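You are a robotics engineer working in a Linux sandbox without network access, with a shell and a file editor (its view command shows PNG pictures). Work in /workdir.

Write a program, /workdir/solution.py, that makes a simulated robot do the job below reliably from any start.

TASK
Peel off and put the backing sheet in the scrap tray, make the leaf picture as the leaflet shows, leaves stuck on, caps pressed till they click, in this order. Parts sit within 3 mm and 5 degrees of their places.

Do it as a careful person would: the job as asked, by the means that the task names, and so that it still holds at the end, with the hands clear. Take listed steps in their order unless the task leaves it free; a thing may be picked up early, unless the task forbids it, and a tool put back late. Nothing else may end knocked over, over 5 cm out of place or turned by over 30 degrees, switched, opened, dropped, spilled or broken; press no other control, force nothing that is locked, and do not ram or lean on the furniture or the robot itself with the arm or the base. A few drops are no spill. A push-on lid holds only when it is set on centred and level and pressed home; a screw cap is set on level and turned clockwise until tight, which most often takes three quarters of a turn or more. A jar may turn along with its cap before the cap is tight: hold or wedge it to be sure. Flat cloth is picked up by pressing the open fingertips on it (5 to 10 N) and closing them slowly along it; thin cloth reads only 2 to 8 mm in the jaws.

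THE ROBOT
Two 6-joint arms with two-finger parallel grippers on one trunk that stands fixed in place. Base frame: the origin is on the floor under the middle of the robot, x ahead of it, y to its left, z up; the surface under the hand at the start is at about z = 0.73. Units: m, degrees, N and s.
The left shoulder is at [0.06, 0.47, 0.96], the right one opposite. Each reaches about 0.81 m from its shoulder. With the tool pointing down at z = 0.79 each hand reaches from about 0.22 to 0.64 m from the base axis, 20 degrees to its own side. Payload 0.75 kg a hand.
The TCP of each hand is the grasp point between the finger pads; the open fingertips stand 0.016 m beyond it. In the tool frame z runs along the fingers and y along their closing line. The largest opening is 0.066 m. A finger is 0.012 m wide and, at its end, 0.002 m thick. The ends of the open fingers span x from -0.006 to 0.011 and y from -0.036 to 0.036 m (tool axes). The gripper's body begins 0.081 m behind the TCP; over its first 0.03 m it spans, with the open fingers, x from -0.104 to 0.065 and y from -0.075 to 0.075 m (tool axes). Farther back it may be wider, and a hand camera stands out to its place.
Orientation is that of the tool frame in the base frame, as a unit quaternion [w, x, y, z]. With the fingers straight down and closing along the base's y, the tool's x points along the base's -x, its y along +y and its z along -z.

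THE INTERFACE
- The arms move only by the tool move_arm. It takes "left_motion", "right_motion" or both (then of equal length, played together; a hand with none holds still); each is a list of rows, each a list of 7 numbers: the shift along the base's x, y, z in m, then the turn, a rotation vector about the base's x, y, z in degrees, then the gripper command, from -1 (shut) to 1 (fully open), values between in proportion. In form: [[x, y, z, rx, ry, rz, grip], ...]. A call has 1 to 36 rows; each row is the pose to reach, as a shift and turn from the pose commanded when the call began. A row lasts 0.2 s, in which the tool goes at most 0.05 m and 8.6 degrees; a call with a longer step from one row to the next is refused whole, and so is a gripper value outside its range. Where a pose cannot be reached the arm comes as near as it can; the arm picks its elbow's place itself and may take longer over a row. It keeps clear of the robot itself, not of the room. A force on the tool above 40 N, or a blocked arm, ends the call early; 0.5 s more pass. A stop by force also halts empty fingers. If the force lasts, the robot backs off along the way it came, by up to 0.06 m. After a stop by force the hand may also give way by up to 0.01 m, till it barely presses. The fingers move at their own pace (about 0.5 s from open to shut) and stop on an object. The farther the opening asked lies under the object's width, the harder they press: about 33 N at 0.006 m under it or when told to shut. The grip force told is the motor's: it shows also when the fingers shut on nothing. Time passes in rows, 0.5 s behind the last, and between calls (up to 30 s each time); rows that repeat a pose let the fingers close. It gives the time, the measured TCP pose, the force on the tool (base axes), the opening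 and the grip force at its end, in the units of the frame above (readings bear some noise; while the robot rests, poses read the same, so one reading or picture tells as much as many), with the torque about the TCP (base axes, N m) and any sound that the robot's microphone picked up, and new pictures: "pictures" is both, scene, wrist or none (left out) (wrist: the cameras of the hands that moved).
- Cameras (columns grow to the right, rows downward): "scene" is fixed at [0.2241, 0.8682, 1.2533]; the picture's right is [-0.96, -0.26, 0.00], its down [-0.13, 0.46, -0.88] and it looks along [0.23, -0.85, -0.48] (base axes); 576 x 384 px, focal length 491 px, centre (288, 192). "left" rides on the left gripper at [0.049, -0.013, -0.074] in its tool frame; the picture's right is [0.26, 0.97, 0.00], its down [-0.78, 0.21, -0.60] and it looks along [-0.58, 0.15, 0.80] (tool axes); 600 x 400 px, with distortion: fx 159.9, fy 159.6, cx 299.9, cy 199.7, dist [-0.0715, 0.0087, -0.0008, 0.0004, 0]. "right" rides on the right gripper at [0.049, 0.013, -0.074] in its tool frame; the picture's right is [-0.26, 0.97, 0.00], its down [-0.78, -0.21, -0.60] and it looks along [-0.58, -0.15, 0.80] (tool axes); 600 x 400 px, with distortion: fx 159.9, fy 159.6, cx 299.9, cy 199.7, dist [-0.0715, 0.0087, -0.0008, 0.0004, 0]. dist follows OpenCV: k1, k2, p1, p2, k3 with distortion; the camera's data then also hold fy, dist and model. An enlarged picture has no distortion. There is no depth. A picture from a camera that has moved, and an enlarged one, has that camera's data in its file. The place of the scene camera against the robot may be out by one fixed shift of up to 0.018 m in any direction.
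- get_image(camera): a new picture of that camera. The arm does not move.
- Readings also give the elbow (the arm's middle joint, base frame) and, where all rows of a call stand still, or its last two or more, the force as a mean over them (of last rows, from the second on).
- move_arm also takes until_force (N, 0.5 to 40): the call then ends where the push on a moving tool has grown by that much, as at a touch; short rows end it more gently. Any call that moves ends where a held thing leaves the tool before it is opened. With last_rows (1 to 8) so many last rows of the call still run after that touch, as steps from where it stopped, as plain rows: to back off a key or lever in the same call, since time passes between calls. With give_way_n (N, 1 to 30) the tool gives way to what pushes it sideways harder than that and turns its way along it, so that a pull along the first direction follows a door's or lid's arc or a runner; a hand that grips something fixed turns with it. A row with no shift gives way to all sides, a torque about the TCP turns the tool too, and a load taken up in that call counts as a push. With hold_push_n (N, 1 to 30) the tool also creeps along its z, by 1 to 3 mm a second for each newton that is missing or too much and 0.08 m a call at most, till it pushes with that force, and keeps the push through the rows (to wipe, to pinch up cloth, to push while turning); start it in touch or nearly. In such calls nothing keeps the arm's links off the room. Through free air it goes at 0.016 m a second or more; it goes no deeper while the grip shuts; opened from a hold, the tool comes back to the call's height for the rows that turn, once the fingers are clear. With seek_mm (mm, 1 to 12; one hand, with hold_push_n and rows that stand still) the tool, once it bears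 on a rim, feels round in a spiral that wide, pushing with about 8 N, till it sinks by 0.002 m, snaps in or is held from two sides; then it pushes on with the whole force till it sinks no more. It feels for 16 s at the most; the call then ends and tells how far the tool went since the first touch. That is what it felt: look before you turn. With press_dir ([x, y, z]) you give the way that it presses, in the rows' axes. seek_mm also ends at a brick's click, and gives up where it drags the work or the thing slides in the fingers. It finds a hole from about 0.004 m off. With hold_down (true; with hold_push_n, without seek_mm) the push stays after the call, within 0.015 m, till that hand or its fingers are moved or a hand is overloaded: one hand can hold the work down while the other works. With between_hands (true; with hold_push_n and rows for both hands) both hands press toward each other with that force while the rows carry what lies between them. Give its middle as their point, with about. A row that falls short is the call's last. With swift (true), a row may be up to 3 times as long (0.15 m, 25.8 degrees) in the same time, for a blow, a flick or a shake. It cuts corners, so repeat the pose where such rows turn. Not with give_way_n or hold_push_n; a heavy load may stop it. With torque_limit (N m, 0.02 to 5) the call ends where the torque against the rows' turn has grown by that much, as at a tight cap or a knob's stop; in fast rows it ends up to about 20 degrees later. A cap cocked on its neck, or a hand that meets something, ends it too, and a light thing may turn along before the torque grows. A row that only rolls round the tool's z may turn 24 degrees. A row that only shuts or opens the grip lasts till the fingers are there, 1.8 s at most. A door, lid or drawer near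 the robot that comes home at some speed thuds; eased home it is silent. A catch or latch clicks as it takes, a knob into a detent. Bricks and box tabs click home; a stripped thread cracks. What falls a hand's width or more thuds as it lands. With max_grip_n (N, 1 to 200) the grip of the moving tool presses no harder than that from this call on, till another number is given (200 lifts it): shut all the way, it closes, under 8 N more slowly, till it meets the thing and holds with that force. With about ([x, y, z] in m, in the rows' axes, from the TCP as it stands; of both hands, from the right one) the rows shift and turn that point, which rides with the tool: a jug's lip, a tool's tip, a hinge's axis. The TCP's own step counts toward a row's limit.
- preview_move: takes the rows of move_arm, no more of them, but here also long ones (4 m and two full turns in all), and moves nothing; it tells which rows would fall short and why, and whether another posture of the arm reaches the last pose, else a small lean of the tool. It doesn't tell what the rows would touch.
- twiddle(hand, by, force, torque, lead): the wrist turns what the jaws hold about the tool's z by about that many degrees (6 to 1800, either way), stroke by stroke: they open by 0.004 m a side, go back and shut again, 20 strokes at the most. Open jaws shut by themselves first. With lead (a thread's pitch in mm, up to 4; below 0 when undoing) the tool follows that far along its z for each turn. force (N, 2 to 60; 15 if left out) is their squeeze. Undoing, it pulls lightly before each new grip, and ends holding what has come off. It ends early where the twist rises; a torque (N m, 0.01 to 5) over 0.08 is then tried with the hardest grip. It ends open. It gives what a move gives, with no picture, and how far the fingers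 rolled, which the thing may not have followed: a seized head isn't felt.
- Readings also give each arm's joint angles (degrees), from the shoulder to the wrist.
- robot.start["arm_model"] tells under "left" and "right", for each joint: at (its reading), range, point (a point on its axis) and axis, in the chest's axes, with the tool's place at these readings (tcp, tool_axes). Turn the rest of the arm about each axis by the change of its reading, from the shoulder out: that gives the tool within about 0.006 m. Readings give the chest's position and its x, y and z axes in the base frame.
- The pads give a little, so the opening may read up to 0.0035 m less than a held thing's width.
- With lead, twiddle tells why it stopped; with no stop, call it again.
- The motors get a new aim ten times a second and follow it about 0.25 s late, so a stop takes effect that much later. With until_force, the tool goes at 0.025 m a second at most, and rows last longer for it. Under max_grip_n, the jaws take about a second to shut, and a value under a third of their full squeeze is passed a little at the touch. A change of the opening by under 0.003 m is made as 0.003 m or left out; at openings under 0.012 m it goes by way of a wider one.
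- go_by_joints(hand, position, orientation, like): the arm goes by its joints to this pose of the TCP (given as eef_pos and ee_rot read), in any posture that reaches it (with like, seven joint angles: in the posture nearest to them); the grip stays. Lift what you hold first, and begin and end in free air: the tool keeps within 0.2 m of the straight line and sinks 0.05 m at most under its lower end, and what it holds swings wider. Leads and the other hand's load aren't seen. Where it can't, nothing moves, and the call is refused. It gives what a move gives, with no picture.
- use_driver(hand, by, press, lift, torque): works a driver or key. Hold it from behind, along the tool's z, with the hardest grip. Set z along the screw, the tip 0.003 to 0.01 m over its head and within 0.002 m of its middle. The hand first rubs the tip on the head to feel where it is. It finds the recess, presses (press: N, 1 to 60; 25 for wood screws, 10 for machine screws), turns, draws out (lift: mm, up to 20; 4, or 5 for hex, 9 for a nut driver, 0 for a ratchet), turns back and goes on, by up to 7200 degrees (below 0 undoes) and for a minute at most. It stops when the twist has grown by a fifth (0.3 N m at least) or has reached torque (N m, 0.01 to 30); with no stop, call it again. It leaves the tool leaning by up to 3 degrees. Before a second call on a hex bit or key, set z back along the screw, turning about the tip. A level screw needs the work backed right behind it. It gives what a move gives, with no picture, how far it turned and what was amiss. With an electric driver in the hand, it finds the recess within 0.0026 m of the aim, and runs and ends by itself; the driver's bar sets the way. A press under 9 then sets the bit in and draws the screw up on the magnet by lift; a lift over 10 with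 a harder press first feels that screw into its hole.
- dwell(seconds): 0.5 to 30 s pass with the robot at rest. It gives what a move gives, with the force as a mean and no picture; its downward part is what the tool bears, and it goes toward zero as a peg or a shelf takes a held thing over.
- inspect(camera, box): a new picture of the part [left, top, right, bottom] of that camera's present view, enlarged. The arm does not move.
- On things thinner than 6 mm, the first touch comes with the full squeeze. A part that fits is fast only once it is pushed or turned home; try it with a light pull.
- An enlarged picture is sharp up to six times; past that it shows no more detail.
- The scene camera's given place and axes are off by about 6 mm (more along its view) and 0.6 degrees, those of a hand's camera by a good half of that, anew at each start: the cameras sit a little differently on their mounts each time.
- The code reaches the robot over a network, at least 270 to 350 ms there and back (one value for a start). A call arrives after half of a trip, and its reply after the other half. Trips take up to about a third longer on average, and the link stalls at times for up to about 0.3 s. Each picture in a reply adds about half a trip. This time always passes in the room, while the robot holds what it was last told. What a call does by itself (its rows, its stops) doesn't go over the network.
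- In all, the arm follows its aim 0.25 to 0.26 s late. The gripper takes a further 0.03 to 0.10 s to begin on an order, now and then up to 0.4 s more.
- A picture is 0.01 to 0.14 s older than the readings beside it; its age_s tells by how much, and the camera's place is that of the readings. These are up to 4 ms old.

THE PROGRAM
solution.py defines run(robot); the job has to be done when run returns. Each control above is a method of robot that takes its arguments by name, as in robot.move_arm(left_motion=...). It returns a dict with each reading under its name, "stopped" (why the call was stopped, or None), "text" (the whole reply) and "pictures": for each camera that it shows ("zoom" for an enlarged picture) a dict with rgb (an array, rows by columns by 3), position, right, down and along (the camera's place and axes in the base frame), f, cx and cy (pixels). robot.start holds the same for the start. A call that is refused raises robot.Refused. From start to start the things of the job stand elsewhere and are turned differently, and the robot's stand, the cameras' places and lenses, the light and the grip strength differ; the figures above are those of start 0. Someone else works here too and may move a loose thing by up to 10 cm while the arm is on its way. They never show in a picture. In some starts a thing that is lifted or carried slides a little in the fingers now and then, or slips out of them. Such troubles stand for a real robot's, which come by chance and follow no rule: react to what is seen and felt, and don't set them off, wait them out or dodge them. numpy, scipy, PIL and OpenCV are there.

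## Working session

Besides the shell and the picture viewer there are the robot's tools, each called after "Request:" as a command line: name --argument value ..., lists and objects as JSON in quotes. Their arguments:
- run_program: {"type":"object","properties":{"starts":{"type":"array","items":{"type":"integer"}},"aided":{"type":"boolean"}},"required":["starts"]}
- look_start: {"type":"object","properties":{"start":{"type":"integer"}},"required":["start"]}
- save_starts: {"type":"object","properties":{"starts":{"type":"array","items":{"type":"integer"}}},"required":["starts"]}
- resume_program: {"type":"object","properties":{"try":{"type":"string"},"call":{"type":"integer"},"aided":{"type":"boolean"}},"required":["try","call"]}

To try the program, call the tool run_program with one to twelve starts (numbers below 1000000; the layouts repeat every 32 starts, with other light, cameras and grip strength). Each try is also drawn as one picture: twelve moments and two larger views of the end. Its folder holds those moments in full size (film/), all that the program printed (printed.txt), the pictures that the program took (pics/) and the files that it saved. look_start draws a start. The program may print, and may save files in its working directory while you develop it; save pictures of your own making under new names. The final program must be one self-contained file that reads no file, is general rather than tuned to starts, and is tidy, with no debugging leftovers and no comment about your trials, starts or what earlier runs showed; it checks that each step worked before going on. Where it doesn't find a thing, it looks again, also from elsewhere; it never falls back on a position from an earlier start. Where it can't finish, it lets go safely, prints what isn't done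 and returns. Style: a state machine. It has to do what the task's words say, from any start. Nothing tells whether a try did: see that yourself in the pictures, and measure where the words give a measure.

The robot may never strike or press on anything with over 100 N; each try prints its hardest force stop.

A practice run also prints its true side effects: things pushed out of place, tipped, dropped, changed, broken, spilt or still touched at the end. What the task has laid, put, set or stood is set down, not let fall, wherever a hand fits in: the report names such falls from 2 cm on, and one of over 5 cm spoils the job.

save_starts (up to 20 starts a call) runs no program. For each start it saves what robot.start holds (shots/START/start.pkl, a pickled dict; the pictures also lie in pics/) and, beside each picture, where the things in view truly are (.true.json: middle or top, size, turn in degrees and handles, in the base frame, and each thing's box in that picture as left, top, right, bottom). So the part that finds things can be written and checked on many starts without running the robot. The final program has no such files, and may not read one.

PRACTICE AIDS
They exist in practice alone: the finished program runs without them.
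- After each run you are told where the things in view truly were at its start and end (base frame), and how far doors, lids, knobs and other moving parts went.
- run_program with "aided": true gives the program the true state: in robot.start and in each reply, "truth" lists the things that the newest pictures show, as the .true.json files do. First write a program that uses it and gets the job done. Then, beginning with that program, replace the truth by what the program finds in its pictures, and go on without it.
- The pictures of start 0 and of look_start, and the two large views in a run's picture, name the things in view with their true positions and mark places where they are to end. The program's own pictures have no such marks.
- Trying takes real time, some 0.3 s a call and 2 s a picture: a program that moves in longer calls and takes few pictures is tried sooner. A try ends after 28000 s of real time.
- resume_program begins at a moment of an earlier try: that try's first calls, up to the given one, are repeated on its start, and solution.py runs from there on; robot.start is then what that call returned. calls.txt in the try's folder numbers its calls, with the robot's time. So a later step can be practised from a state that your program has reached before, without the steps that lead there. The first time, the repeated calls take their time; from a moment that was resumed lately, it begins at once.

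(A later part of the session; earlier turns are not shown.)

```bash
cd /workdir; cat build.sh; wc -l src/*.py; cat src/a_geom.py src/b_vision.py
```

```text
#!/bin/bash
cd /workdir; python - "$@" <<'P'
import sys,glob
parts=[open(f).read().strip('\n') for f in sorted(glob.glob('src/[a-y]_*.py'))+sys.argv[1:]]
open('solution.py','w').write('\n\n\n'.join(parts)+'\n')
P
python -m py_compile solution.py
   171 src/a_geom.py
   256 src/b_vision.py
    52 src/c_grip.py
   432 src/d_parts.py
   244 src/e_hand.py
   218 src/f_scene.py
   157 src/g_plan.py
   297 src/h_worker.py
   249 src/i_job.py
  2076 total
"""Makes the leaf picture: backing sheet to the tray, four leaves, the frame and four corner caps.

The hand cameras do all the seeing. Models of the parts are fitted to the edges in their pictures, together
with the errors of the arm that carries the camera, in a frame that is tied to the mat on the work board."""

from collections import Counter, namedtuple
from enum import Enum, auto
from functools import partial
from itertools import permutations, product

import cv2
import numpy as np
from scipy.ndimage import gaussian_filter, gaussian_filter1d, maximum_filter, uniform_filter
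from scipy.spatial.transform import Rotation

MM = 0.001
DEG = np.pi / 180
AHEAD, LEFT, UP = np.eye(3)


class Setback(Exception):
    """A step didn't work."""


# ---------------------------------------------------------------- geometry

def turn(vector):
    """Rotation matrices of rotation vectors (radians)."""
    return Rotation.from_rotvec(np.reshape(vector, (-1, 3))).as_matrix().reshape(*np.shape(vector), 3)


def turn_of(matrix):
    return Rotation.from_matrix(matrix).as_rotvec()


def times(amounts, vector):
    return np.asarray(amounts, float)[..., None] * vector


def turned(matrix, vector):
    return np.einsum("...ij,...j->...i", matrix, vector)


def length(v):
    return np.linalg.norm(v, axis=-1)


def unit(v):
    return times(1 / np.maximum(length(v), 1e-12), v)


def wrap(angle, period=2 * np.pi):
    return (angle + period / 2) % period - period / 2


def bearing(v):
    return np.arctan2(v[..., 1], v[..., 0])


def along(angle):
    return times(np.cos(angle), AHEAD) + times(np.sin(angle), LEFT)


def lattice(xs, ys, z=0.0):
    return np.stack(np.broadcast_arrays(np.reshape(xs, (-1, 1)), ys, z), -1)


def lowest(costs):
    """The index of the least value in an array."""
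    return np.unravel_index(np.argmin(costs), np.shape(costs))


class Pose:
    """A place and an orientation, or an array of them; a @ b composes, pose(points) transforms."""

    def __init__(self, p=(0, 0, 0), R=np.eye(3)):
        self.shape = np.broadcast_shapes(np.shape(p)[:-1], np.shape(R)[:-2])
        self.p = np.broadcast_to(np.asarray(p, float), (*self.shape, 3)).copy()
        self.R = np.broadcast_to(R, (*self.shape, 3, 3)).copy()

    @staticmethod
    def flat(point, yaw=0.0):
        return Pose(point, turn(times(yaw, UP)))

    def __getitem__(self, index):
        index = index if isinstance(index, tuple) else (index,)
        return Pose(self.p[(*index, slice(None))], self.R[(*index, slice(None), slice(None))])

    def __matmul__(self, other):
        return Pose(self(other.p), self.R @ other.R)

    def __call__(self, points):
        return turned(self.R, points) + self.p

    def __sub__(self, other):
        """The shift and turn, in outer axes, that bring other here."""
        return np.r_[self.p - other.p, turn_of(self.R @ other.R.T)]

    def listed(self):
        return Pose(self.p.reshape(-1, 3), self.R.reshape(-1, 3, 3))

    def inverse(self):
        return Pose(-self.R.T @ self.p, self.R.T)

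    def moved(self, twist):
        return Pose(self.p + twist[:3], turn(twist[3:]) @ self.R)

    def shifted(self, shift):
        return Pose(self.p + shift, self.R)

    def raised(self, height):
        return self.shifted(times(height, UP))

    def levelled(self, z):
        return Pose.flat(np.r_[self.p[:2], z], self.yaw)

    @property
    def yaw(self):
        return bearing(self.R[..., 0])

    @property
    def lean(self):
        """Angle between the z axis and the vertical."""
        return np.arccos(np.clip(self.R[..., 2, 2], -1, 1))


# ---------------------------------------------------------------- the arm

SHOULDER = {"left": np.array([0.06, 0.47, 0.96]), "right": np.array([0.06, -0.47, 0.96])}
UPPER_ARM = np.array([0.06, 0.0, 0.3])
FOREARM = 0.3
HAND_LENGTH = 0.1998
POINTING_DOWN = np.diag([-1.0, 1.0, -1.0])


def tool_axes(heading, tilt=0.0):
    """Fingers down, closing line level, then leaning by tilt toward heading."""
    return turn(times(heading, UP)) @ turn(times(tilt, -LEFT)) @ POINTING_DOWN


def heading_of(tool):
    return bearing(np.cross(tool.R[..., 1], UP))


def tilt_of(tool):
    return np.arctan2((tool.R[..., 2] * along(heading_of(tool))).sum(-1), -tool.R[..., 2, 2])


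def joints_of(side, tool):
    """Waist, shoulder, elbow and the three wrist angles that give a tool pose."""
    wrist = tool.p - HAND_LENGTH * tool.R[..., 2] - SHOULDER[side]
    upper = length(UPPER_ARM)
    span = np.clip(length(wrist), 0.05, upper + FOREARM - 1e-7)
    line = np.arctan2(length(wrist[..., :2]), wrist[..., 2])
    at_shoulder = np.arccos((upper ** 2 + span ** 2 - FOREARM ** 2) / (2 * upper * span))
    forearm = line + np.arccos((FOREARM ** 2 + span ** 2 - upper ** 2) / (2 * FOREARM * span))
    shoulder = line - at_shoulder - np.arctan2(UPPER_ARM[0], UPPER_ARM[2])
    m = turn(times(forearm, -LEFT)) @ turn(times(bearing(wrist), -UP)) @ tool.R
    return np.stack([bearing(wrist), shoulder, forearm - shoulder, bearing(m[..., 2]),
                     np.arccos(np.clip(m[..., 2, 2], -1, 1)), np.arctan2(m[..., 2, 1], -m[..., 2, 0])], -1)


def chain_of(side, joints):
    """Tool pose at these joint angles, and the twist of the tool (rows) per radian of each joint (columns)."""
    links = (0 * UP, UPPER_ARM, FOREARM * UP, 0 * UP, 0 * UP, HAND_LENGTH * UP)
    point, axes, hinges = SHOULDER[side], np.eye(3), []
    for angle, axis, link in zip(np.moveaxis(joints, -1, 0), (UP, LEFT, LEFT, UP, LEFT, UP), links):
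        axes = axes @ turn(times(angle, axis))
        hinges.append((point, axes @ axis))
        point = point + axes @ link
    return Pose(point, axes), np.stack([np.concatenate([np.cross(a, point - p), a], -1) for p, a in hinges], -1)
# ---------------------------------------------------------------- pictures

def disc(radius):
    return cv2.getStructuringElement(cv2.MORPH_ELLIPSE, (2 * radius + 1,) * 2)


class View:
    """One picture with its lens; pose is the camera's (x right, y down, z along).

    Colours have a fourth channel, blue against red, which shadows leave alone."""

    def __init__(self, picture):
        rgb = picture["rgb"].astype(np.float32)
        self.colour = np.dstack([rgb, np.minimum(150 * (rgb[..., 2] + 6) / (rgb[..., 0] + 6), 255)])
        self.focal = np.array([picture["f"], picture.get("fy", picture["f"])], float)
        self.centre = np.array([picture["cx"], picture["cy"]], float) - 0.5
        self.dist = np.array(picture.get("dist", np.zeros(5)), float)
        self.size = np.array(rgb.shape[1::-1])
        u, _, v = np.linalg.svd(np.array([picture["right"], picture["down"], picture["along"]]).T)
        self.pose = self.told = Pose(picture["position"], u @ v)
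        self.hidden = np.zeros(rgb.shape[:2], np.uint8)

    def project(self, points):
        local = (points - self.pose.p) @ self.pose.R
        z = np.maximum(local[..., 2], np.maximum(length(local[..., :2]) / 3.2, 1e-6))
        x, y = local[..., 0] / z, local[..., 1] / z
        k1, k2, p1, p2, k3 = self.dist
        r2 = x * x + y * y
        k = 1 + r2 * (k1 + r2 * (k2 + r2 * k3))
        return np.stack([x * k + 2 * p1 * x * y + p2 * (r2 + 2 * x * x),
                         y * k + 2 * p2 * x * y + p1 * (r2 + 2 * y * y)], -1) * self.focal + self.centre

    def shows(self, pixels, margin=3):
        inside = np.all((pixels >= margin) & (pixels <= self.size - 1 - margin), axis=-1)
        at = np.clip(pixels, 0, self.size - 1).astype(int)
        return inside & (self.hidden[at[..., 1], at[..., 0]] == 0)

    def sample(self, pixels, speck=0):
        """Colours at a grid of pixels, with light specks up to this many pixels wide taken out."""
        brush = disc(min(int(speck / 2), 15))
        at = pixels.astype(np.float32)
        return cv2.remap(cv2.morphologyEx(self.colour, cv2.MORPH_OPEN, brush), at[..., 0], at[..., 1],
                         cv2.INTER_LINEAR, borderMode=cv2.BORDER_REPLICATE)

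    def from_above(self, centre, half, cell):
        """A level square of points round the centre, their colours, and which of them are in sight."""
        run = np.arange(-half, half, cell)
        points = centre + lattice(run, run)
        pixels = self.project(points)
        return points, self.sample(pixels), self.shows(pixels)

    def hide(self, corners, margin=0.002):
        """Masks the convex body with these corners."""
        shares = np.linspace(0, 1, 7)[:, None, None, None]
        pixels = self.project(corners[:, None] * shares + corners * (1 - shares)).reshape(-1, 2)
        hull = cv2.convexHull(np.clip(pixels, -3000, 3000).astype(np.int32))
        cv2.fillConvexPoly(self.hidden, hull, 1)
        width = 2 * margin * self.focal[0] / max(length(corners - self.pose.p).mean(), 0.08)
        cv2.polylines(self.hidden, [hull], True, 1, max(1, int(width)))


class Edges:
    """Points on a body's edges, with their direction and outward side."""

    def __init__(self, points, tangents, outward):
        self.points = np.reshape(points, (-1, 3))
        self.tangents, self.outward = (np.broadcast_to(a, self.points.shape) for a in (tangents, outward))

    @staticmethod
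    def joined(pieces):
        return Edges(*map(np.vstack, zip(*((e.points, e.tangents, e.outward) for e in pieces))))

    def __len__(self):
        return len(self.points)

    def __getitem__(self, keep):
        return Edges(self.points[keep], self.tangents[keep], self.outward[keep])

    def placed(self, pose):
        return Edges(pose(self.points), self.tangents @ pose.R.T, self.outward @ pose.R.T)


class Body:
    """Something with a pose to be fitted; spread holds the twists (columns) of one standard deviation.

    It may ride on a base. Its colour, weighted by a row of contrast, grows outward across its edges.
    Light markings on it are up to speck wide."""

    half, speck = 0.1, 0.0
    contrast = np.array([[0.4, 0.4, 0.2, 0.0]])

    def __init__(self, pose=None, spread=np.zeros((6, 0)), outline=None):
        self.base, self.local, self.spread, self.outline = None, pose, spread, outline
        self.support, self.in_sight = 0.0, 0

    @property
    def pose(self):
        return self.base.pose @ self.local if self.base else self.local

    @pose.setter
    def pose(self, pose):
        self.local = self.base.pose.inverse() @ pose if self.base else pose

    @property
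    def match(self):
        """The share of the edges in sight that the last fit found."""
        return self.support / max(self.in_sight, 12)

    def put(self, pose, spread, base=None):
        self.base = base
        self.pose, self.spread = pose, spread

    def loosen(self, spread):
        axes, sizes, _ = np.linalg.svd(np.hstack([self.spread, spread]), full_matrices=False)
        self.spread = (axes * sizes)[:, sizes > 1e-7]

    def silhouette(self, eye):
        """Its edges as seen from the eye, both in its own frame."""
        return self.outline

    def covers(self, points, eye):
        """Which of the points it hides from the eye."""
        return np.zeros(len(points), bool)

    def edges_in(self, view, others=()):
        """The edges that show in the view, no more than one to a few pixels."""
        edges = self.silhouette(self.pose.inverse()(view.pose.p)).placed(self.pose)
        pixels = view.project(edges.points)
        large = self.half * view.focal[0] > 8 * length(self.pose.p - view.pose.p)
        apart = np.isin(np.arange(len(edges)), np.unique(pixels // 3 @ [1, 10000], return_index=True)[1])
        edges = edges[view.shows(pixels) & apart & large]
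        for other in others:
            if other is not self and len(edges):
                edges = edges[~other.covers(edges.points, view.pose.p)]
        return edges


def spread_of(shift=0.0, angle=0.0):
    """Spread with independent shifts along and turns about the outer axes."""
    sigma = np.r_[np.broadcast_to(shift, 3), np.broadcast_to(angle, 3)]
    return np.diag(sigma)[:, sigma > 0]


def lying(shift, yaw):
    return spread_of((shift, shift, 0), (0, 0, yaw))


def edge_candidates(view, pixels, normals, contrast, reach, speck):
    """The four best steps in colour along each normal: their offsets (pixels) and strengths (0 to 1)."""
    offsets = np.arange(-reach - 3, reach + 3.01, 0.5)
    line = pixels[:, None] + offsets[:, None] * normals[:, None]
    aside = 1.2 * np.c_[-normals[:, 1], normals[:, 0]][:, None]
    colours = sum(np.split(view.sample(np.vstack([line - aside, line, line + aside]), speck), 3)) / 3
    slope = 6 * gaussian_filter1d(colours, 1.8, axis=1, order=1)
    step = (slope @ contrast.T).max(-1)
    strength = (slope / (gaussian_filter1d(colours, 3.0, axis=1) + 12) @ contrast.T).max(-1)[:, 6:-6]
    before, here, after = step[:, 5:-7], step[:, 6:-6], step[:, 7:-5]
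    peak = (here >= before) & (here > after) & (here > 4) & view.shows(line[:, 6:-6], 1)
    where = offsets[6:-6] + 0.25 * (before - after) / np.minimum(before - 2 * here + after, -1e-6)
    strength = np.where(peak & (strength > 0.08), strength, 0)
    best = np.argsort(-strength, axis=1)[:, :4]
    strength = np.take_along_axis(strength, best, 1)
    return np.take_along_axis(where, best, 1), np.minimum(strength / np.maximum(0.3, 0.6 * strength[:, :1]), 1)


def fit_edges(views, bodies, carrier=None, screens=(), tries=16):
    """Moves the bodies, and the carrier of the cameras, till their edges lie on those in the views.

    Their poses and spreads are the prior and become the result; screens only hide. Returns the coordinates
    of the carrier's correction along its prior spread, and their covariance."""
    carrier = carrier or Body(Pose())
    everyone = [carrier] + sorted(bodies, key=lambda body: body.base is not None)
    priors = [body.local for body in everyone]
    mounts = [carrier.pose.inverse() @ view.pose for view in views]
    ends = np.cumsum([0] + [body.spread.shape[1] for body in everyone])
    slots = {body: slice(a, b) for body, a, b in zip(everyone, ends, ends[1:])}
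    z, covariance = np.zeros(ends[-1]), np.eye(ends[-1])
    rng = np.random.default_rng(0)

    def measure(view, body, edges, narrowing):
        pixels = view.project(edges.points)
        per_metre = np.stack([view.project(edges.points + 1e-5 * e) - pixels for e in np.eye(3)], -1) / 1e-5
        normals = unit(turned(per_metre, edges.tangents))[:, ::-1] * [1, -1]
        normals *= np.sign((normals * turned(per_metre, edges.outward)).sum(1) + 1e-12)[:, None]
        pull = np.einsum("ni,nij->nj", normals, per_metre)
        rows = np.zeros((len(edges), len(z)))
        for mover, sign in ((carrier, -1), (body, 1), (body.base, 1)):
            if mover in slots:
                rows[:, slots[mover]] = sign * np.c_[pull, np.cross(edges.points - mover.pose.p, pull)] @ mover.spread
        reach = np.clip(2.5 * narrowing * length(rows), 3, 70)
        where, strength = edge_candidates(view, pixels, normals, body.contrast, int(reach.max()),
                                          body.speck * np.median(length(pull)))
        grain = np.maximum(np.clip(view.focal[0] / 700, 0.7, 1.3), length(pull) * (0.0002 + body.speck / 10))
        owner = np.full(len(edges), everyone.index(body))
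        return rows, where, strength * (np.abs(where) <= reach[:, None]), reach, grain, owner

    def descend(step):
        for share in (1 / 3, 1 / 4, 1 / 6, 1 / 9, 1 / 14, 1 / 24, 0, 0):
            scale = np.maximum(reach * share, grain)
            fits = strength / (1 + ((where - (rows @ step)[:, None]) / scale[:, None]) ** 2) ** 2
            weighted = rows.T * (fits.max(1) / scale ** 2 / 2)
            information = weighted @ rows + np.eye(len(z))
            step = np.linalg.solve(information, weighted @ where[np.arange(len(rows)), fits.argmax(1)] - z)
        return fits.max(1).sum() - 0.5 * (z + step) @ (z + step), step, information, fits.max(1)

    for body in bodies:
        body.support, body.in_sight = 0.0, 0
    for narrowing in (1.0, 0.25, 0.0):
        seen = [(view, body, body.edges_in(view, [*bodies, *screens])) for view in views for body in bodies]
        found = [measure(view, body, edges, narrowing) for view, body, edges in seen if len(edges)]
        if not found:
            break
        rows, where, strength, reach, grain, owner = map(np.concatenate, zip(*found))
        starts = [0 * z] + [0.9 * rng.normal(size=len(z)) for _ in range(tries * (narrowing == 1))]
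        _, step, information, fits = max(map(descend, starts), key=lambda result: result[0])
        z, covariance = z + step, np.linalg.inv(information)
        for index, (body, prior) in enumerate(zip(everyone, priors)):
            body.local = prior
            body.pose = body.pose.moved(body.spread @ z[slots[body]])
            body.support, body.in_sight = fits[owner == index].sum(), (owner == index).sum()
        for view, mount in zip(views, mounts):
            view.pose = carrier.pose @ mount
    for body, slot in slots.items():
        body.spread = body.spread @ np.linalg.cholesky(covariance[slot, slot])
    return z[slots[carrier]], covariance[slots[carrier], slots[carrier]]


def peaks(scores, width, least, count):
    """Indices of the highest local maxima."""
    tops = np.argwhere((scores == maximum_filter(scores, width)) & (scores > least))
    return sorted(map(tuple, tops), key=lambda index: -scores[index])[:count]


def search(view, bodies, centre, half, count=3):
    """The likeliest poses, near the centre and on its level, of flat bodies that lie on top of each other."""
    cell, border = bodies[0].half / 28, 42
    points, colours, seen = view.from_above(centre, half + border * cell, cell)
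    colours = gaussian_filter(colours, (0.8, 0.8, 0))
    yaws = np.arange(0, bodies[0].symmetry, 5 * DEG)
    size = len(points) - 2 * border
    scores = np.zeros((len(yaws), size, size), np.float32)
    for body in bodies:
        slopes = np.stack(np.gradient(colours, axis=(0, 1))) / (colours + 12) @ body.contrast.T
        steepness = np.hypot(*slopes) + 1e-6
        weight = np.minimum(steepness / 0.1, 1) * seen[..., None]
        responses = [gaussian_filter(maximum_filter((weight * np.maximum(
            np.tensordot(along(way)[:2], slopes, 1) / steepness, 0) ** 6).max(-1), 2), 0.7)
            for way in np.arange(24) * 15 * DEG]
        outline = body.outline[::len(body.outline) // 120 + 1]
        for score, yaw in zip(scores, yaws):
            edges = outline.placed(Pose.flat(0 * UP, yaw))
            ways = np.round(bearing(edges.outward) / (15 * DEG)).astype(int) % 24
            for way, (i, j) in zip(ways, np.round(edges.points[:, :2] / cell).astype(int) + border):
                score += responses[way][i:i + size, j:j + size] / len(edges) / len(bodies)
    return [Pose.flat(points[i + border, j + border], wrap(yaws[k], bodies[0].symmetry))
            for k, i, j in peaks(scores, (5, 15, 15), 0.2, count)]
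```

```bash
cd /workdir; cat src/c_grip.py src/d_parts.py
```

```text
# ---------------------------------------------------------------- the gripper

OPENING = 0.066
FINGER_TIP = np.array([0.0034, 0.0, 0.016])
PAD = np.array([(0.0215, 0, -0.046), (0.0082, 0, 0.016), (-0.0014, 0, 0.016), (-0.023, 0, -0.046)])


def finger_edges(gap):
    """The edges of both fingertips that stand against the background, in the tool frame."""
    front, back = PAD[1:3] + LEFT * gap / 2
    lines = ((front, back - front, (0, -1, 1), np.linspace(0.2, 0.8, 6)),
             (back, 0.03 * np.array([-0.345, 0.093, -1]), (-0.5, -1, 0), np.linspace(0.1, 1, 12)),
             (front + LEFT * 0.0022, 0.03 * np.array([0.207, 0.424, -1]), (1, 0.5, 0.5), np.linspace(0.08, 0.8, 12)))
    return Edges.joined(Edges((start + times(shares, run) + 0.00012 * unit(outward)) * mirror, unit(run) * mirror,
                              unit(outward) * mirror)
                        for start, run, outward, shares in lines for mirror in ([1, 1, 1], [1, -1, 1]))


def finger_solids(gap):
    """Convex pieces that cover both fingers, in the tool frame."""
    blade = [(0.0082, 0, 0.016), (0.0082, 0.0022, 0.016), (-0.0014, 0, 0.016), (-0.0014, 0.0022, 0.016),
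             (0.0215, 0.003, -0.046), (0.0215, 0.029, -0.046), (-0.023, 0.006, -0.046), (-0.023, 0.029, -0.046)]
    root = [(x, y, z) for x, z in ((0.018, -0.033), (0.0275, -0.038), (0.031, -0.048), (0.022, -0.072),
                                   (-0.028, -0.072), (-0.022, -0.043)) for y in (0.003, 0.03)]
    return [(piece + LEFT * gap / 2) * [1, side, 1] for piece in (blade, root) for side in (1, -1)]


def gripper_points(gap):
    """Points on the ends of the open fingers and under the far edge of the gripper's body, in the tool frame."""
    return np.array([(PAD[tip] + share * (PAD[root] - PAD[tip]) + LEFT * (gap / 2 + out)) * [1, side, 1]
                     for tip, root in ((1, 0), (2, 3)) for side in (1, -1)
                     for share, out in ((0, -0.003), (0, 0.0022), (0.1, 0.005), (0.25, 0.009), (0.45, 0.014))]
                    + [(-0.104, y, -0.076) for y in np.linspace(-0.07, 0.07, 11)])


def tips_at(point, heading, tilt=0.0):
    """The tool pose that puts the middle of the fingertips at the point."""
    return Pose(point, tool_axes(heading, tilt)) @ Pose(-FINGER_TIP)


def pad_point(tilt, depth):
    """The middle of the pads, in the tool frame, on the level that lies this far above their lowest corner."""
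    axes = tool_axes(0, tilt)
    x, _, z = axes @ PAD.T
    low, level = z.argmin(), z.min() + depth
    return axes.T @ [(np.interp(level, z[low::-1], x[low::-1]) + np.interp(level, z[low:], x[low:])) / 2, 0, level]


def pads_at(point, heading, tilts, depth):
    """Tool poses that centre the pads on the point, with their lowest corner this far under it."""
    middles = np.reshape([pad_point(tilt, depth) for tilt in np.ravel(tilts)], (*np.shape(tilts), 3))
    return Pose(point, tool_axes(heading, tilts)) @ Pose(-middles)
# ---------------------------------------------------------------- the parts

TABLE_Z = 0.730
BOARD_Z = 0.739
MAT_Z = 0.740
TILTS = np.arange(-30, 43, 6) * DEG
CORNERS = np.array([(-1, 1, 0), (-1, -1, 0), (1, 1, 0), (1, -1, 0)], float)
PIN_AT = 0.083
WINDOW_HALF = 0.035
WINDOW_AT = 0.041

NARROW_LEAF = MM * np.array([
    (-21.4, -17.8), (-22.4, -14.5), (-23.7, -9.6), (-22.2, -7), (-21, -1.8), (-21.7, 0), (-25.8, 1.6), (-17.8, 5.4),
    (-18, 6.8), (-20, 7.1), (-27.8, 5.6), (-28, 6.6), (-25.2, 8.2), (-19.7, 9.4), (-14.8, 9), (-15, 17.6),
    (-8.2, 19.2), (-0.4, 24), (4.8, 25), (5.6, 21.9), (6.4, 21.4), (12.6, 21.6), (19.2, 23), (18.2, 20),
    (23.8, 15.6), (28, 13.6), (23.5, 10.3), (22, 6.4), (14.8, 4.2), (14.1, 3.2), (19.7, -0.4), (22.2, -2.6),
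    (22.3, -5.7), (24, -9.2), (23.8, -13.4), (12.2, -15), (4.9, -12), (4.3, -13.1), (3.4, -21.4), (1.9, -25),
    (-6.2, -22.4), (-8.8, -23.2), (-13.1, -14), (-17, -16.2), (-20, -18.2)])
BROAD_LEAF = MM * np.array([
    (10.2, -27.7), (2.4, -27), (-0.6, -27.8), (-2.9, -23.1), (-7.4, -19), (-8.2, -20), (-9.7, -26), (-13.2, -13.8),
    (-20.9, -15.2), (-24.4, -14.8), (-26, -13), (-19.6, -12.8), (-15, -11.2), (-19.4, -10.4), (-25, -8.5),
    (-24.8, -7.3), (-22, -6), (-21.6, -4), (-26.4, 3.2), (-25.8, 6.7), (-26.1, 12.5), (-23.7, 11.4), (-18.8, 10.6),
    (-15.8, 20.5), (-13.6, 20.1), (-5.4, 27.9), (-3.5, 23.8), (-0.8, 20.7), (-1.2, 12.3), (3.1, 16), (7.6, 19.5),
    (10.5, 17.8), (16.6, 18.5), (17.6, 14.3), (16.9, 11.6), (17.3, 7.7), (11, 0.8), (11.2, -0.6), (14.7, -0.3),
    (19.6, -1.2), (23, -4.8), (25.8, -5.4), (26.4, -6.8), (21.2, -12.6), (18.9, -14), (18.9, -15.4), (20.7, -17.8),
    (10.4, -18.4), (8.1, -19.5), (8.2, -21.6)])

# The leaflet's picture, in its order: colour, hue, outline, window of the frame, turn.
DESIGN = (("red", 5 * DEG, NARROW_LEAF, (1, 1), 25 * DEG),
          ("green", 95 * DEG, BROAD_LEAF, (1, -1), -25 * DEG),
          ("orange", 32 * DEG, BROAD_LEAF[::-1] * [1, -1], (-1, 1), 40 * DEG),
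          ("purple", 285 * DEG, NARROW_LEAF[::-1] * [1, -1], (-1, -1), -35 * DEG))


def polygon_edges(corners, step):
    """Edges along a clockwise polygon at z = 0."""
    corners = np.c_[corners, np.zeros(len(corners))]
    runs = np.roll(corners, -1, 0) - corners
    counts = (length(runs) / step).astype(int)
    return Edges.joined(Edges(start + times((np.arange(count) + 0.5) / count, run), unit(run), np.cross(UP, unit(run)))
                        for start, run, count in zip(corners, runs, counts) if count)


def square_edges(half, corner, centre=0 * UP, sense=1):
    """The sides of a square, short of its corners; a hole has the sense -1."""
    run = np.linspace(corner - half, half - corner, int((half - corner) / 0.002) + 1)
    return Edges.joined(Edges(centre + half * side + times(run, np.cross(UP, side)), np.cross(UP, side), sense * side)
                        for side in (AHEAD, LEFT, -AHEAD, -LEFT))


def ring_edges(radius, z, count):
    outward = along(np.arange(count) * 2 * np.pi / count)
    return Edges(radius * outward + UP * z, np.cross(UP, outward), outward)


def turned_outline(profile, eye, step):
    """The outline of a convex turned body, whose profile holds radii and heights, as seen from the eye."""
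    points = np.vstack([ring_edges(radius, z, 48).points for radius, z in profile])
    sight = unit(-eye)
    across = unit(np.cross(sight, [0.8, 0.6, 0.0]))
    flat = (points - eye) @ np.c_[across, np.cross(sight, across)] / ((points - eye) @ sight)[:, None]
    hull = points[cv2.convexHull(flat.astype(np.float32), returnPoints=False)[:, 0]]
    runs = np.roll(hull, -1, 0) - hull
    spans = length(np.cross(runs, sight))
    marks, ends = np.arange(step / 2, spans.sum(), step), np.cumsum(spans)
    piece = np.searchsorted(ends, marks)
    points = hull[piece] + times(1 - (ends[piece] - marks) / spans[piece], runs[piece])
    return Edges(points, unit(runs[piece]), unit(np.cross(runs[piece], sight)))


def crossing(points, eye, z):
    """Where the lines of sight through the points cross the level z."""
    drop = points[:, 2:] - eye[2]
    return (eye + (points - eye) * (z - eye[2]) / np.where(np.abs(drop) < 1e-6, -1e-6, drop))[:, :2]


def tilt_cost(tilts):
    return 0.25 * np.abs(tilts) / TILTS[-1]


class Part(Body):
    """A flat thing. Its origin is the middle of its top; wall is how much of its sides shows.

    It is taken at one of its holds, tool poses in its own frame, with the fingers open by gap; slack is
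    how far it may shift in them, and play how far on its base."""

    name, thick, wall, symmetry, least_match = "", 0.0, 0.0, np.pi / 2, 0.42
    holds, hold_costs, gap, slack, play = None, None, OPENING, spread_of(0.001, 2 * DEG), spread_of()

    def clearance(self, xy):
        """Distance of points, in its own frame, from its outline; below zero inside."""
        return np.abs(xy).max(-1) - self.half

    def distance(self, points):
        """How far the points lie beside it."""
        return self.clearance(((points - self.pose.p) @ self.pose.R)[..., :2])

    @property
    def top(self):
        return self.pose.p[2]

    def silhouette(self, eye):
        edges = self.outline
        facing = ((eye - edges.points) * edges.outward).sum(1) > 0
        points = edges.points - times(self.wall * facing, UP)
        clear = [self.clearance(crossing(points + 0.0007 * edges.outward, eye, -depth)) > 0
                 for depth in (0, self.wall / 2, self.wall)]
        return Edges(points, edges.tangents, edges.outward)[np.all(clear, 0)]

    def covers(self, points, eye):
        points, eye = self.pose.inverse()(points), self.pose.inverse()(eye)
        return np.any([(points[:, 2] < z + 0.001) & (self.clearance(crossing(points, eye, z)) < 0.003)
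                       for z in (0, -self.thick / 2, -self.thick)], 0) & (self.thick > 0)

    def surroundings(self, margin=0.005):
        """The corners of a level square round it."""
        return self.pose.p + CORNERS * (self.half + margin)

    def close_ups(self, eye):
        """The sets of points to be enlarged while it is held over its place."""
        return [self.surroundings(0.006)]

    def alike(self, pose):
        """The poses that look the same as this one."""
        return pose[..., None] @ Pose.flat(0 * UP, np.arange(0, 2 * np.pi - 1e-6, self.symmetry))

    def nearest_to(self, pose):
        """Its pose, turned to the look-alike that is nearest to the given one."""
        spin = (self.pose.inverse() @ pose).yaw
        return self.pose @ Pose.flat(0 * UP, spin - wrap(spin, self.symmetry))

    def guesses(self, view, centre, half):
        """Poses near the centre at which it seems to show."""
        return search(view, [self], np.r_[centre[:2], BOARD_Z + 0.003 + self.thick], half)

    def stances(self, guess):
        """The ways it may rest: axes, height of its origin over the floor, spread, and how unusual that is."""
        return [(guess.R, self.thick, lying(0.003 + self.half / 30, 4 * DEG), 0.0),
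                (guess.R, self.thick + 0.004, spread_of(0.004, (0.004 / self.half, 0.004 / self.half, 4 * DEG)), 0.12)]

    def evidence(self, view):
        """How much the view speaks for or against its present stance, apart from its outline."""
        return 0.0

    def props(self):
        """The raised points that something has to bear in its present stance."""
        return np.zeros((0, 3))

    def gripped(self, hold):
        """Its pose in the tool frame, once the fingers have shut on it."""
        return hold


class Board(Part):
    """The work board; it lies at a fixed place round its mat."""

    place = Pose((-0.06, 0, BOARD_Z - MAT_Z))

    def clearance(self, xy):
        return (np.abs(xy) - [0.175, 0.36]).max(-1)


class Stands(Part):
    """The board's row of four low stands for the leaves."""

    place = Pose((-0.17, 0, 0.747 - MAT_Z))

    def clearance(self, xy):
        return np.hypot(xy[..., 0], np.abs(np.abs(xy[..., 1]) - 0.09) - 0.045) - 0.011


class Mat(Part):
    name, half = "mat", 0.105
    contrast = np.array([[0.9, 0.1, 0.0, 0.0]])

    def __init__(self):
        super().__init__(outline=square_edges(self.half, 0.003))


class Panel(Part):
    name, half, thick = "panel", 0.092, 0.006
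    contrast = np.array([[0.4, 0.0, -1.0, 0.0]])

    def __init__(self):
        super().__init__(outline=square_edges(self.half, 0.003))


class Sheet(Part):
    """The backing sheet; one corner stands up as a tab.

    Fingers with the first of the leans lie flat on the tab; with more, they prise the sheet off as they shut."""

    name, half, thick = "backing sheet", 0.077, 0.0003
    contrast = np.array([[-0.4, 0.0, -0.1, 0.0], [-0.9, 0.0, -0.1, 0.0], [0.0, 0.0, -1.0, 0.0]])
    tab, leans, gap = np.array([-0.056, -0.056, 0.011]), np.arange(-10, 41, 2.5) * DEG, 0.026

    def __init__(self):
        super().__init__(outline=square_edges(self.half, 0.008))
        axes = turn(times(self.leans, along(-np.pi / 4))) @ tool_axes(-np.pi / 4)
        self.holds, self.hold_costs = Pose(self.tab, axes) @ Pose(-FINGER_TIP), self.leans - self.leans[0]

    def silhouette(self, eye):
        return self.outline[:0] if self.base else self.outline

    def distance(self, points):
        return length((points - self.pose(self.tab))[..., :2]) - 0.025

    @property
    def top(self):
        return self.pose.p[2] + 0.03

    def gripped(self, hold):
        return self.holds[0].inverse()

    def bluer_beside(self, view):
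        """Whether what shows past its near edge is bluer than itself, as the tray is and the panel isn't."""
        strips = self.pose(lattice([-self.half - 0.008, -self.half + 0.017], np.arange(-0.03, 0.031, 0.005)))
        beside, own = np.median(view.sample(view.project(strips))[..., 3], axis=1)
        return beside > 1.2 * own


class Tray(Part):
    name, half, thick, depth, taper = "scrap tray", 0.1, 0.02, 0.016, 0.2
    contrast = np.array([[1.0, -0.8, 0.0, 0.0]])

    def __init__(self):
        super().__init__(outline=square_edges(self.half, 0.016))

    def silhouette(self, eye):
        edges = self.outline
        facing = ((eye - edges.points) * edges.outward).sum(1) > eye[2] * self.taper
        return Edges(edges.points - times(facing * self.thick, UP + self.taper * edges.outward),
                     edges.tangents, edges.outward)

    def stances(self, guess):
        return super().stances(guess)[:1]

    def distance(self, points):
        return np.abs(super().distance(points) + 0.003) - 0.003

    def contains(self, points):
        return super().distance(points) < 0

    def covers(self, points, eye):
        at_rim = crossing(self.pose.inverse()(points), self.pose.inverse()(eye), 0)
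        return super().covers(points, eye) & ~(self.contains(points) & (self.clearance(at_rim) < -0.007))


class Frame(Part):
    name, half, thick, wall = "frame", 0.092, 0.008, 0.008
    place, gap, play, least_match = Pose(UP * thick), 0.022, lying(0.001, 0.4 * DEG), 0.56
    slack = spread_of((0.001, 0.0003, 0.001), (0.5 * DEG, 1 * DEG, 0.5 * DEG))

    def __init__(self):
        windows = [square_edges(WINDOW_HALF, 0.006, corner * WINDOW_AT, -1) for corner in CORNERS]
        super().__init__(outline=Edges.joined([square_edges(self.half, 0.003), *windows]))
        offsets, tilts = np.array([0.018, 0.024, 0.032, 0.045, 0.06])[:, None], TILTS[3:]
        self.holds = pads_at(times(offsets, -AHEAD) - UP * 0.003, 0, tilts, 0.0035).listed()
        self.hold_costs = (6 * (offsets - offsets[0]) + tilt_cost(tilts)).ravel()

    def silhouette(self, eye):
        edges = super().silhouette(eye)
        return edges[np.abs(edges.points).max(1) < PIN_AT] if self.base else edges

    def clearance(self, xy):
        return np.maximum(super().clearance(xy), WINDOW_HALF - np.abs(np.abs(xy) - WINDOW_AT).max(-1))

    def close_ups(self, eye):
        holes = sorted(self.pose(CORNERS * PIN_AT), key=lambda hole: length(hole - eye))
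        box = np.vstack([CORNERS * 0.014, CORNERS * 0.014 - UP * 0.027])
        return [*super().close_ups(eye), holes[0] + box, holes[1] + box]

    def gripped(self, hold):
        square = turn(np.cross(hold.R[:, 1], LEFT)) @ hold.R
        return Pose(square @ hold.R.T @ hold.p * [1, 0, 1], square)


class Leaf(Part):
    half, thick, wall, symmetry, speck, cell = 0.03, 0.006, 0.003, 2 * np.pi, 0.004, 0.0002
    contrast = np.array([[0.4, 0.4, 0.2, 0.0], [0.0, 0.0, 0.0, -0.7]])

    def __init__(self, colour, hue, polygon, window, yaw):
        super().__init__(outline=polygon_edges(polygon, 0.0018))
        self.name, self.hue, self.polygon = f"{colour} leaf", hue, polygon
        self.place = Pose.flat((*np.multiply(window, WINDOW_AT), self.thick), yaw)
        inside = cv2.fillPoly(np.zeros((400, 400), np.uint8), [np.round(polygon / self.cell + 200).astype(np.int32)], 1)
        self.distances = self.cell * (cv2.distanceTransform(1 - inside, cv2.DIST_L2, 5)
                                      - cv2.distanceTransform(inside, cv2.DIST_L2, 5))
        points, headings, costs = self._firm_lines()
        tilts = TILTS[2:]
        self.holds = pads_at(points[:, None, None], headings[:, None, None] + [[0], [np.pi]], tilts, 0.0029).listed()
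        self.hold_costs = (costs[:, None, None] - costs.min() + tilt_cost([tilts, tilts])).ravel()

    def _firm_lines(self):
        """Closing lines between two opposite tips that stay firm when the fingers come a little off.

        Those that pass far from its middle cost more, since the finger that touches first turns it."""
        edges = polygon_edges(self.polygon, 0.0002)
        headings, offsets, band = np.arange(-10, 190, 2) * DEG, np.arange(-18, 18.1, 0.5) * MM, 0.0047
        slopes, middles = np.zeros((2, len(headings), len(offsets)))
        for row, axes in enumerate(turn(times(headings, UP))):
            points, outward = edges.points @ axes, edges.outward @ axes
            on_pad = np.abs(points[:, 0] - offsets[:, None]) < band
            touches = [np.where(on_pad, side * points[:, 1], -1).argmax(1) for side in (1, -1)]
            line = unit(points[touches[0]] - points[touches[1]])
            for touch, side in zip(touches, (1, -1)):
                at_rim = np.abs(points[touch, 0] - offsets) > band - 0.0003
                normal = np.where(at_rim[:, None], outward[touch], side * LEFT)
                slopes[row] = np.maximum(slopes[row], np.arccos(np.clip(side * (normal * line).sum(1), -1, 1)))
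            middles[row] = (points[touches[0], 1] + points[touches[1], 1]) / 2
        costs = 0.3 * maximum_filter(slopes, (3, 9)) + 0.7 * uniform_filter(slopes, (5, 11)) + 8 * np.abs(offsets)
        rows, columns = np.transpose([(row, column) for row, column in peaks(-costs, (7, 15), -0.145, 20)
                                      if 0 < headings[row] + DEG < np.pi])
        costs += 0.25 * (np.abs(offsets) > 0.006)
        points = np.c_[offsets[columns], middles[rows, columns], np.full(len(rows), -0.0015)]
        return Pose.flat(0 * UP, headings[rows])(points), headings[rows], costs[rows, columns]

    def guesses(self, view, centre, half):
        return [guess for guess in super().guesses(view, centre, half) if not self._other_colour(view, guess)]

    def _other_colour(self, view, guess):
        _, colours, seen = view.from_above(guess.p, 0.014, 0.001)
        tint = (colours[..., :3] * seen[..., None]).sum((0, 1)) @ along(np.arange(3) * 120 * DEG)
        hues = np.array([row[1] for row in DESIGN])
        clear = length(tint) > 0.07 * (colours[..., :3] * seen[..., None]).sum()
        return clear and abs(wrap(bearing(tint) - self.hue)) > np.abs(wrap(bearing(tint) - hues)).min() + 12 * DEG

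    def clearance(self, xy):
        cells = np.round(xy / self.cell + 200)
        inner = np.clip(cells, 0, 399).astype(int)
        return self.distances[inner[..., 1], inner[..., 0]] + self.cell * length(cells - inner)


class Hole(Body):
    """The hole in the open end of a cap; it is darker or yellower than its rim."""

    half, radius = 0.02, 0.00295
    contrast = np.array([[0.2, 0.8, 0.0, 0.0], [0.0, 0.0, 0.0, 1.0]])

    def __init__(self, pose):
        super().__init__(pose, spread_of(0.0005), ring_edges(self.radius, 0, 24))


class Cap(Part):
    """Its origin is its middle, and its z points to its closed end."""

    name, half, thick, symmetry, least_match = "cap", 0.0075, 0.006, 10 * DEG, 0.3
    holds, hold_costs, gap = pads_at(0 * UP, 0, TILTS, 0.004), tilt_cost(TILTS), 0.028
    slack = spread_of((0.0003, 0.0001, 0.0003), (0, 1.5 * DEG, 0))
    profile = MM * np.array([(7.37, -5.9), (7.37, 3.9), (4.4, 5.9)])

    @property
    def contrast(self):
        """When it lies upside down, its flat end may glare."""
        glare = self.pose.lean > 150 * DEG
        return np.array([[0.0, 0.0, 0.0, 1.0], [0.0, -0.3 - 0.5 * glare, -0.5 * glare, 0.0]])

    def distance(self, points):
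        return length((points - self.pose.p)[..., :2]) - self.half - 0.002 * np.sin(self.pose.lean)

    @property
    def top(self):
        return self.pose.p[2] + self.thick

    def silhouette(self, eye):
        return turned_outline(self.profile, eye, 0.001)

    def evidence(self, view):
        return self._hole_seen(view) - 0.7 * self._brass_outside(view)

    def _brass_outside(self, view):
        """The share of its outline that has brass on the outer side."""
        edges = self.edges_in(view)
        if not len(edges):
            return 0.0
        blueness = view.sample(view.project(edges.points + times([[-0.0015], [0.0012]], edges.outward)))[..., 3]
        inner, outer = np.median(blueness, 1)
        return np.mean(blueness[1] < min(0.6 * inner + 0.4 * outer, 0.8 * outer))

    def _hole_seen(self, view):
        hole = Hole(self.pose @ Pose(-UP * self.thick))
        if unit(hole.pose.inverse()(view.pose.p))[2] > -0.25:
            return 0.0
        fit_edges([view], [hole], tries=4)
        return (hole.match - 0.45) * min(hole.in_sight / 12, 1)

    def covers(self, points, eye):
        return length(np.cross(unit(points - eye), self.pose.p - eye)) < 0.009

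    def guesses(self, view, centre, half):
        """Brass is the least blue thing on the table."""
        points, colours, seen = view.from_above(np.r_[centre[:2], BOARD_Z + 0.003], half + 0.02, 0.001)
        blueness = cv2.morphologyEx(gaussian_filter(colours[..., 3], 0.8), cv2.MORPH_OPEN, disc(3))
        depth = seen * (1 - blueness / np.maximum(cv2.morphologyEx(blueness * seen, cv2.MORPH_CLOSE, disc(15)), 1))
        scale = np.maximum(0.14, 0.5 * maximum_filter(gaussian_filter(depth, 2.0), 31))
        shape = gaussian_filter(np.clip(depth / scale - 0.5, 0, 1), 5.5)
        likely = (gaussian_filter(depth, 4.0) > 0.17) & (np.abs(points - centre)[..., :2].max(-1) < half)
        return [Pose(points[index]) for index in peaks(shape, 15, 0.3, 200) if likely[index]][:12]

    def stances(self, guess):
        def leaning(lean, count):
            return turn(times(np.arange(count) * 2 * np.pi / count, UP)) @ turn(LEFT * lean)

        return ([(np.eye(3), self.thick, lying(0.003, 0), 0.0), (turn(LEFT * np.pi), self.thick, lying(0.003, 0), 0.03)]
                + [(axes, self.half, lying(0.002, 18 * DEG), 0.08) for axes in leaning(np.pi / 2, 8)]
                + [(axes, 0.009, spread_of(0.002, (0.15, 0.15, 0)), 0.1) for axes in leaning(35 * DEG, 6)])

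    def props(self):
        rim = self.pose(ring_edges(self.half, -self.thick, 24).points)
        return rim[np.argsort(-rim[:, 2])[:1]] if 10 * DEG < self.pose.lean < 60 * DEG else super().props()

    def gripped(self, hold):
        return Pose(hold.p * [1, 0, 1], turn(np.cross(hold.R[:, 2], unit(hold.R[:, 2] * [1, 0, 1]))) @ hold.R)


class Pin(Part):
    """A corner pin of the panel; its origin is the middle of its top."""

    name, half, height, symmetry = "pin", 0.0023, 0.015, 10 * DEG
    holds, hold_costs, gap = pads_at(-0.007 * UP, 0, TILTS, 0.004), tilt_cost(TILTS), 0.016
    contrast = np.array([[0.0, 0.0, 0.0, 1.0]])
    profile = MM * np.array([(2.3, -15.0), (2.3, -1.0), (1.3, 0.0)])

    def __init__(self, corner):
        super().__init__()
        self.place = Pose(corner * PIN_AT + UP * self.height)
        self.seat = Pose(UP * (Frame.thick + Cap.thick - self.height))

    def silhouette(self, eye):
        """Its top, and its foot, which shows till the frame is on."""
        edges = turned_outline(self.profile, eye, 0.0005)
        return edges[(edges.points[:, 2] > -0.004) | (np.abs(edges.points[:, 2] + 0.011) < 0.0035)]
```

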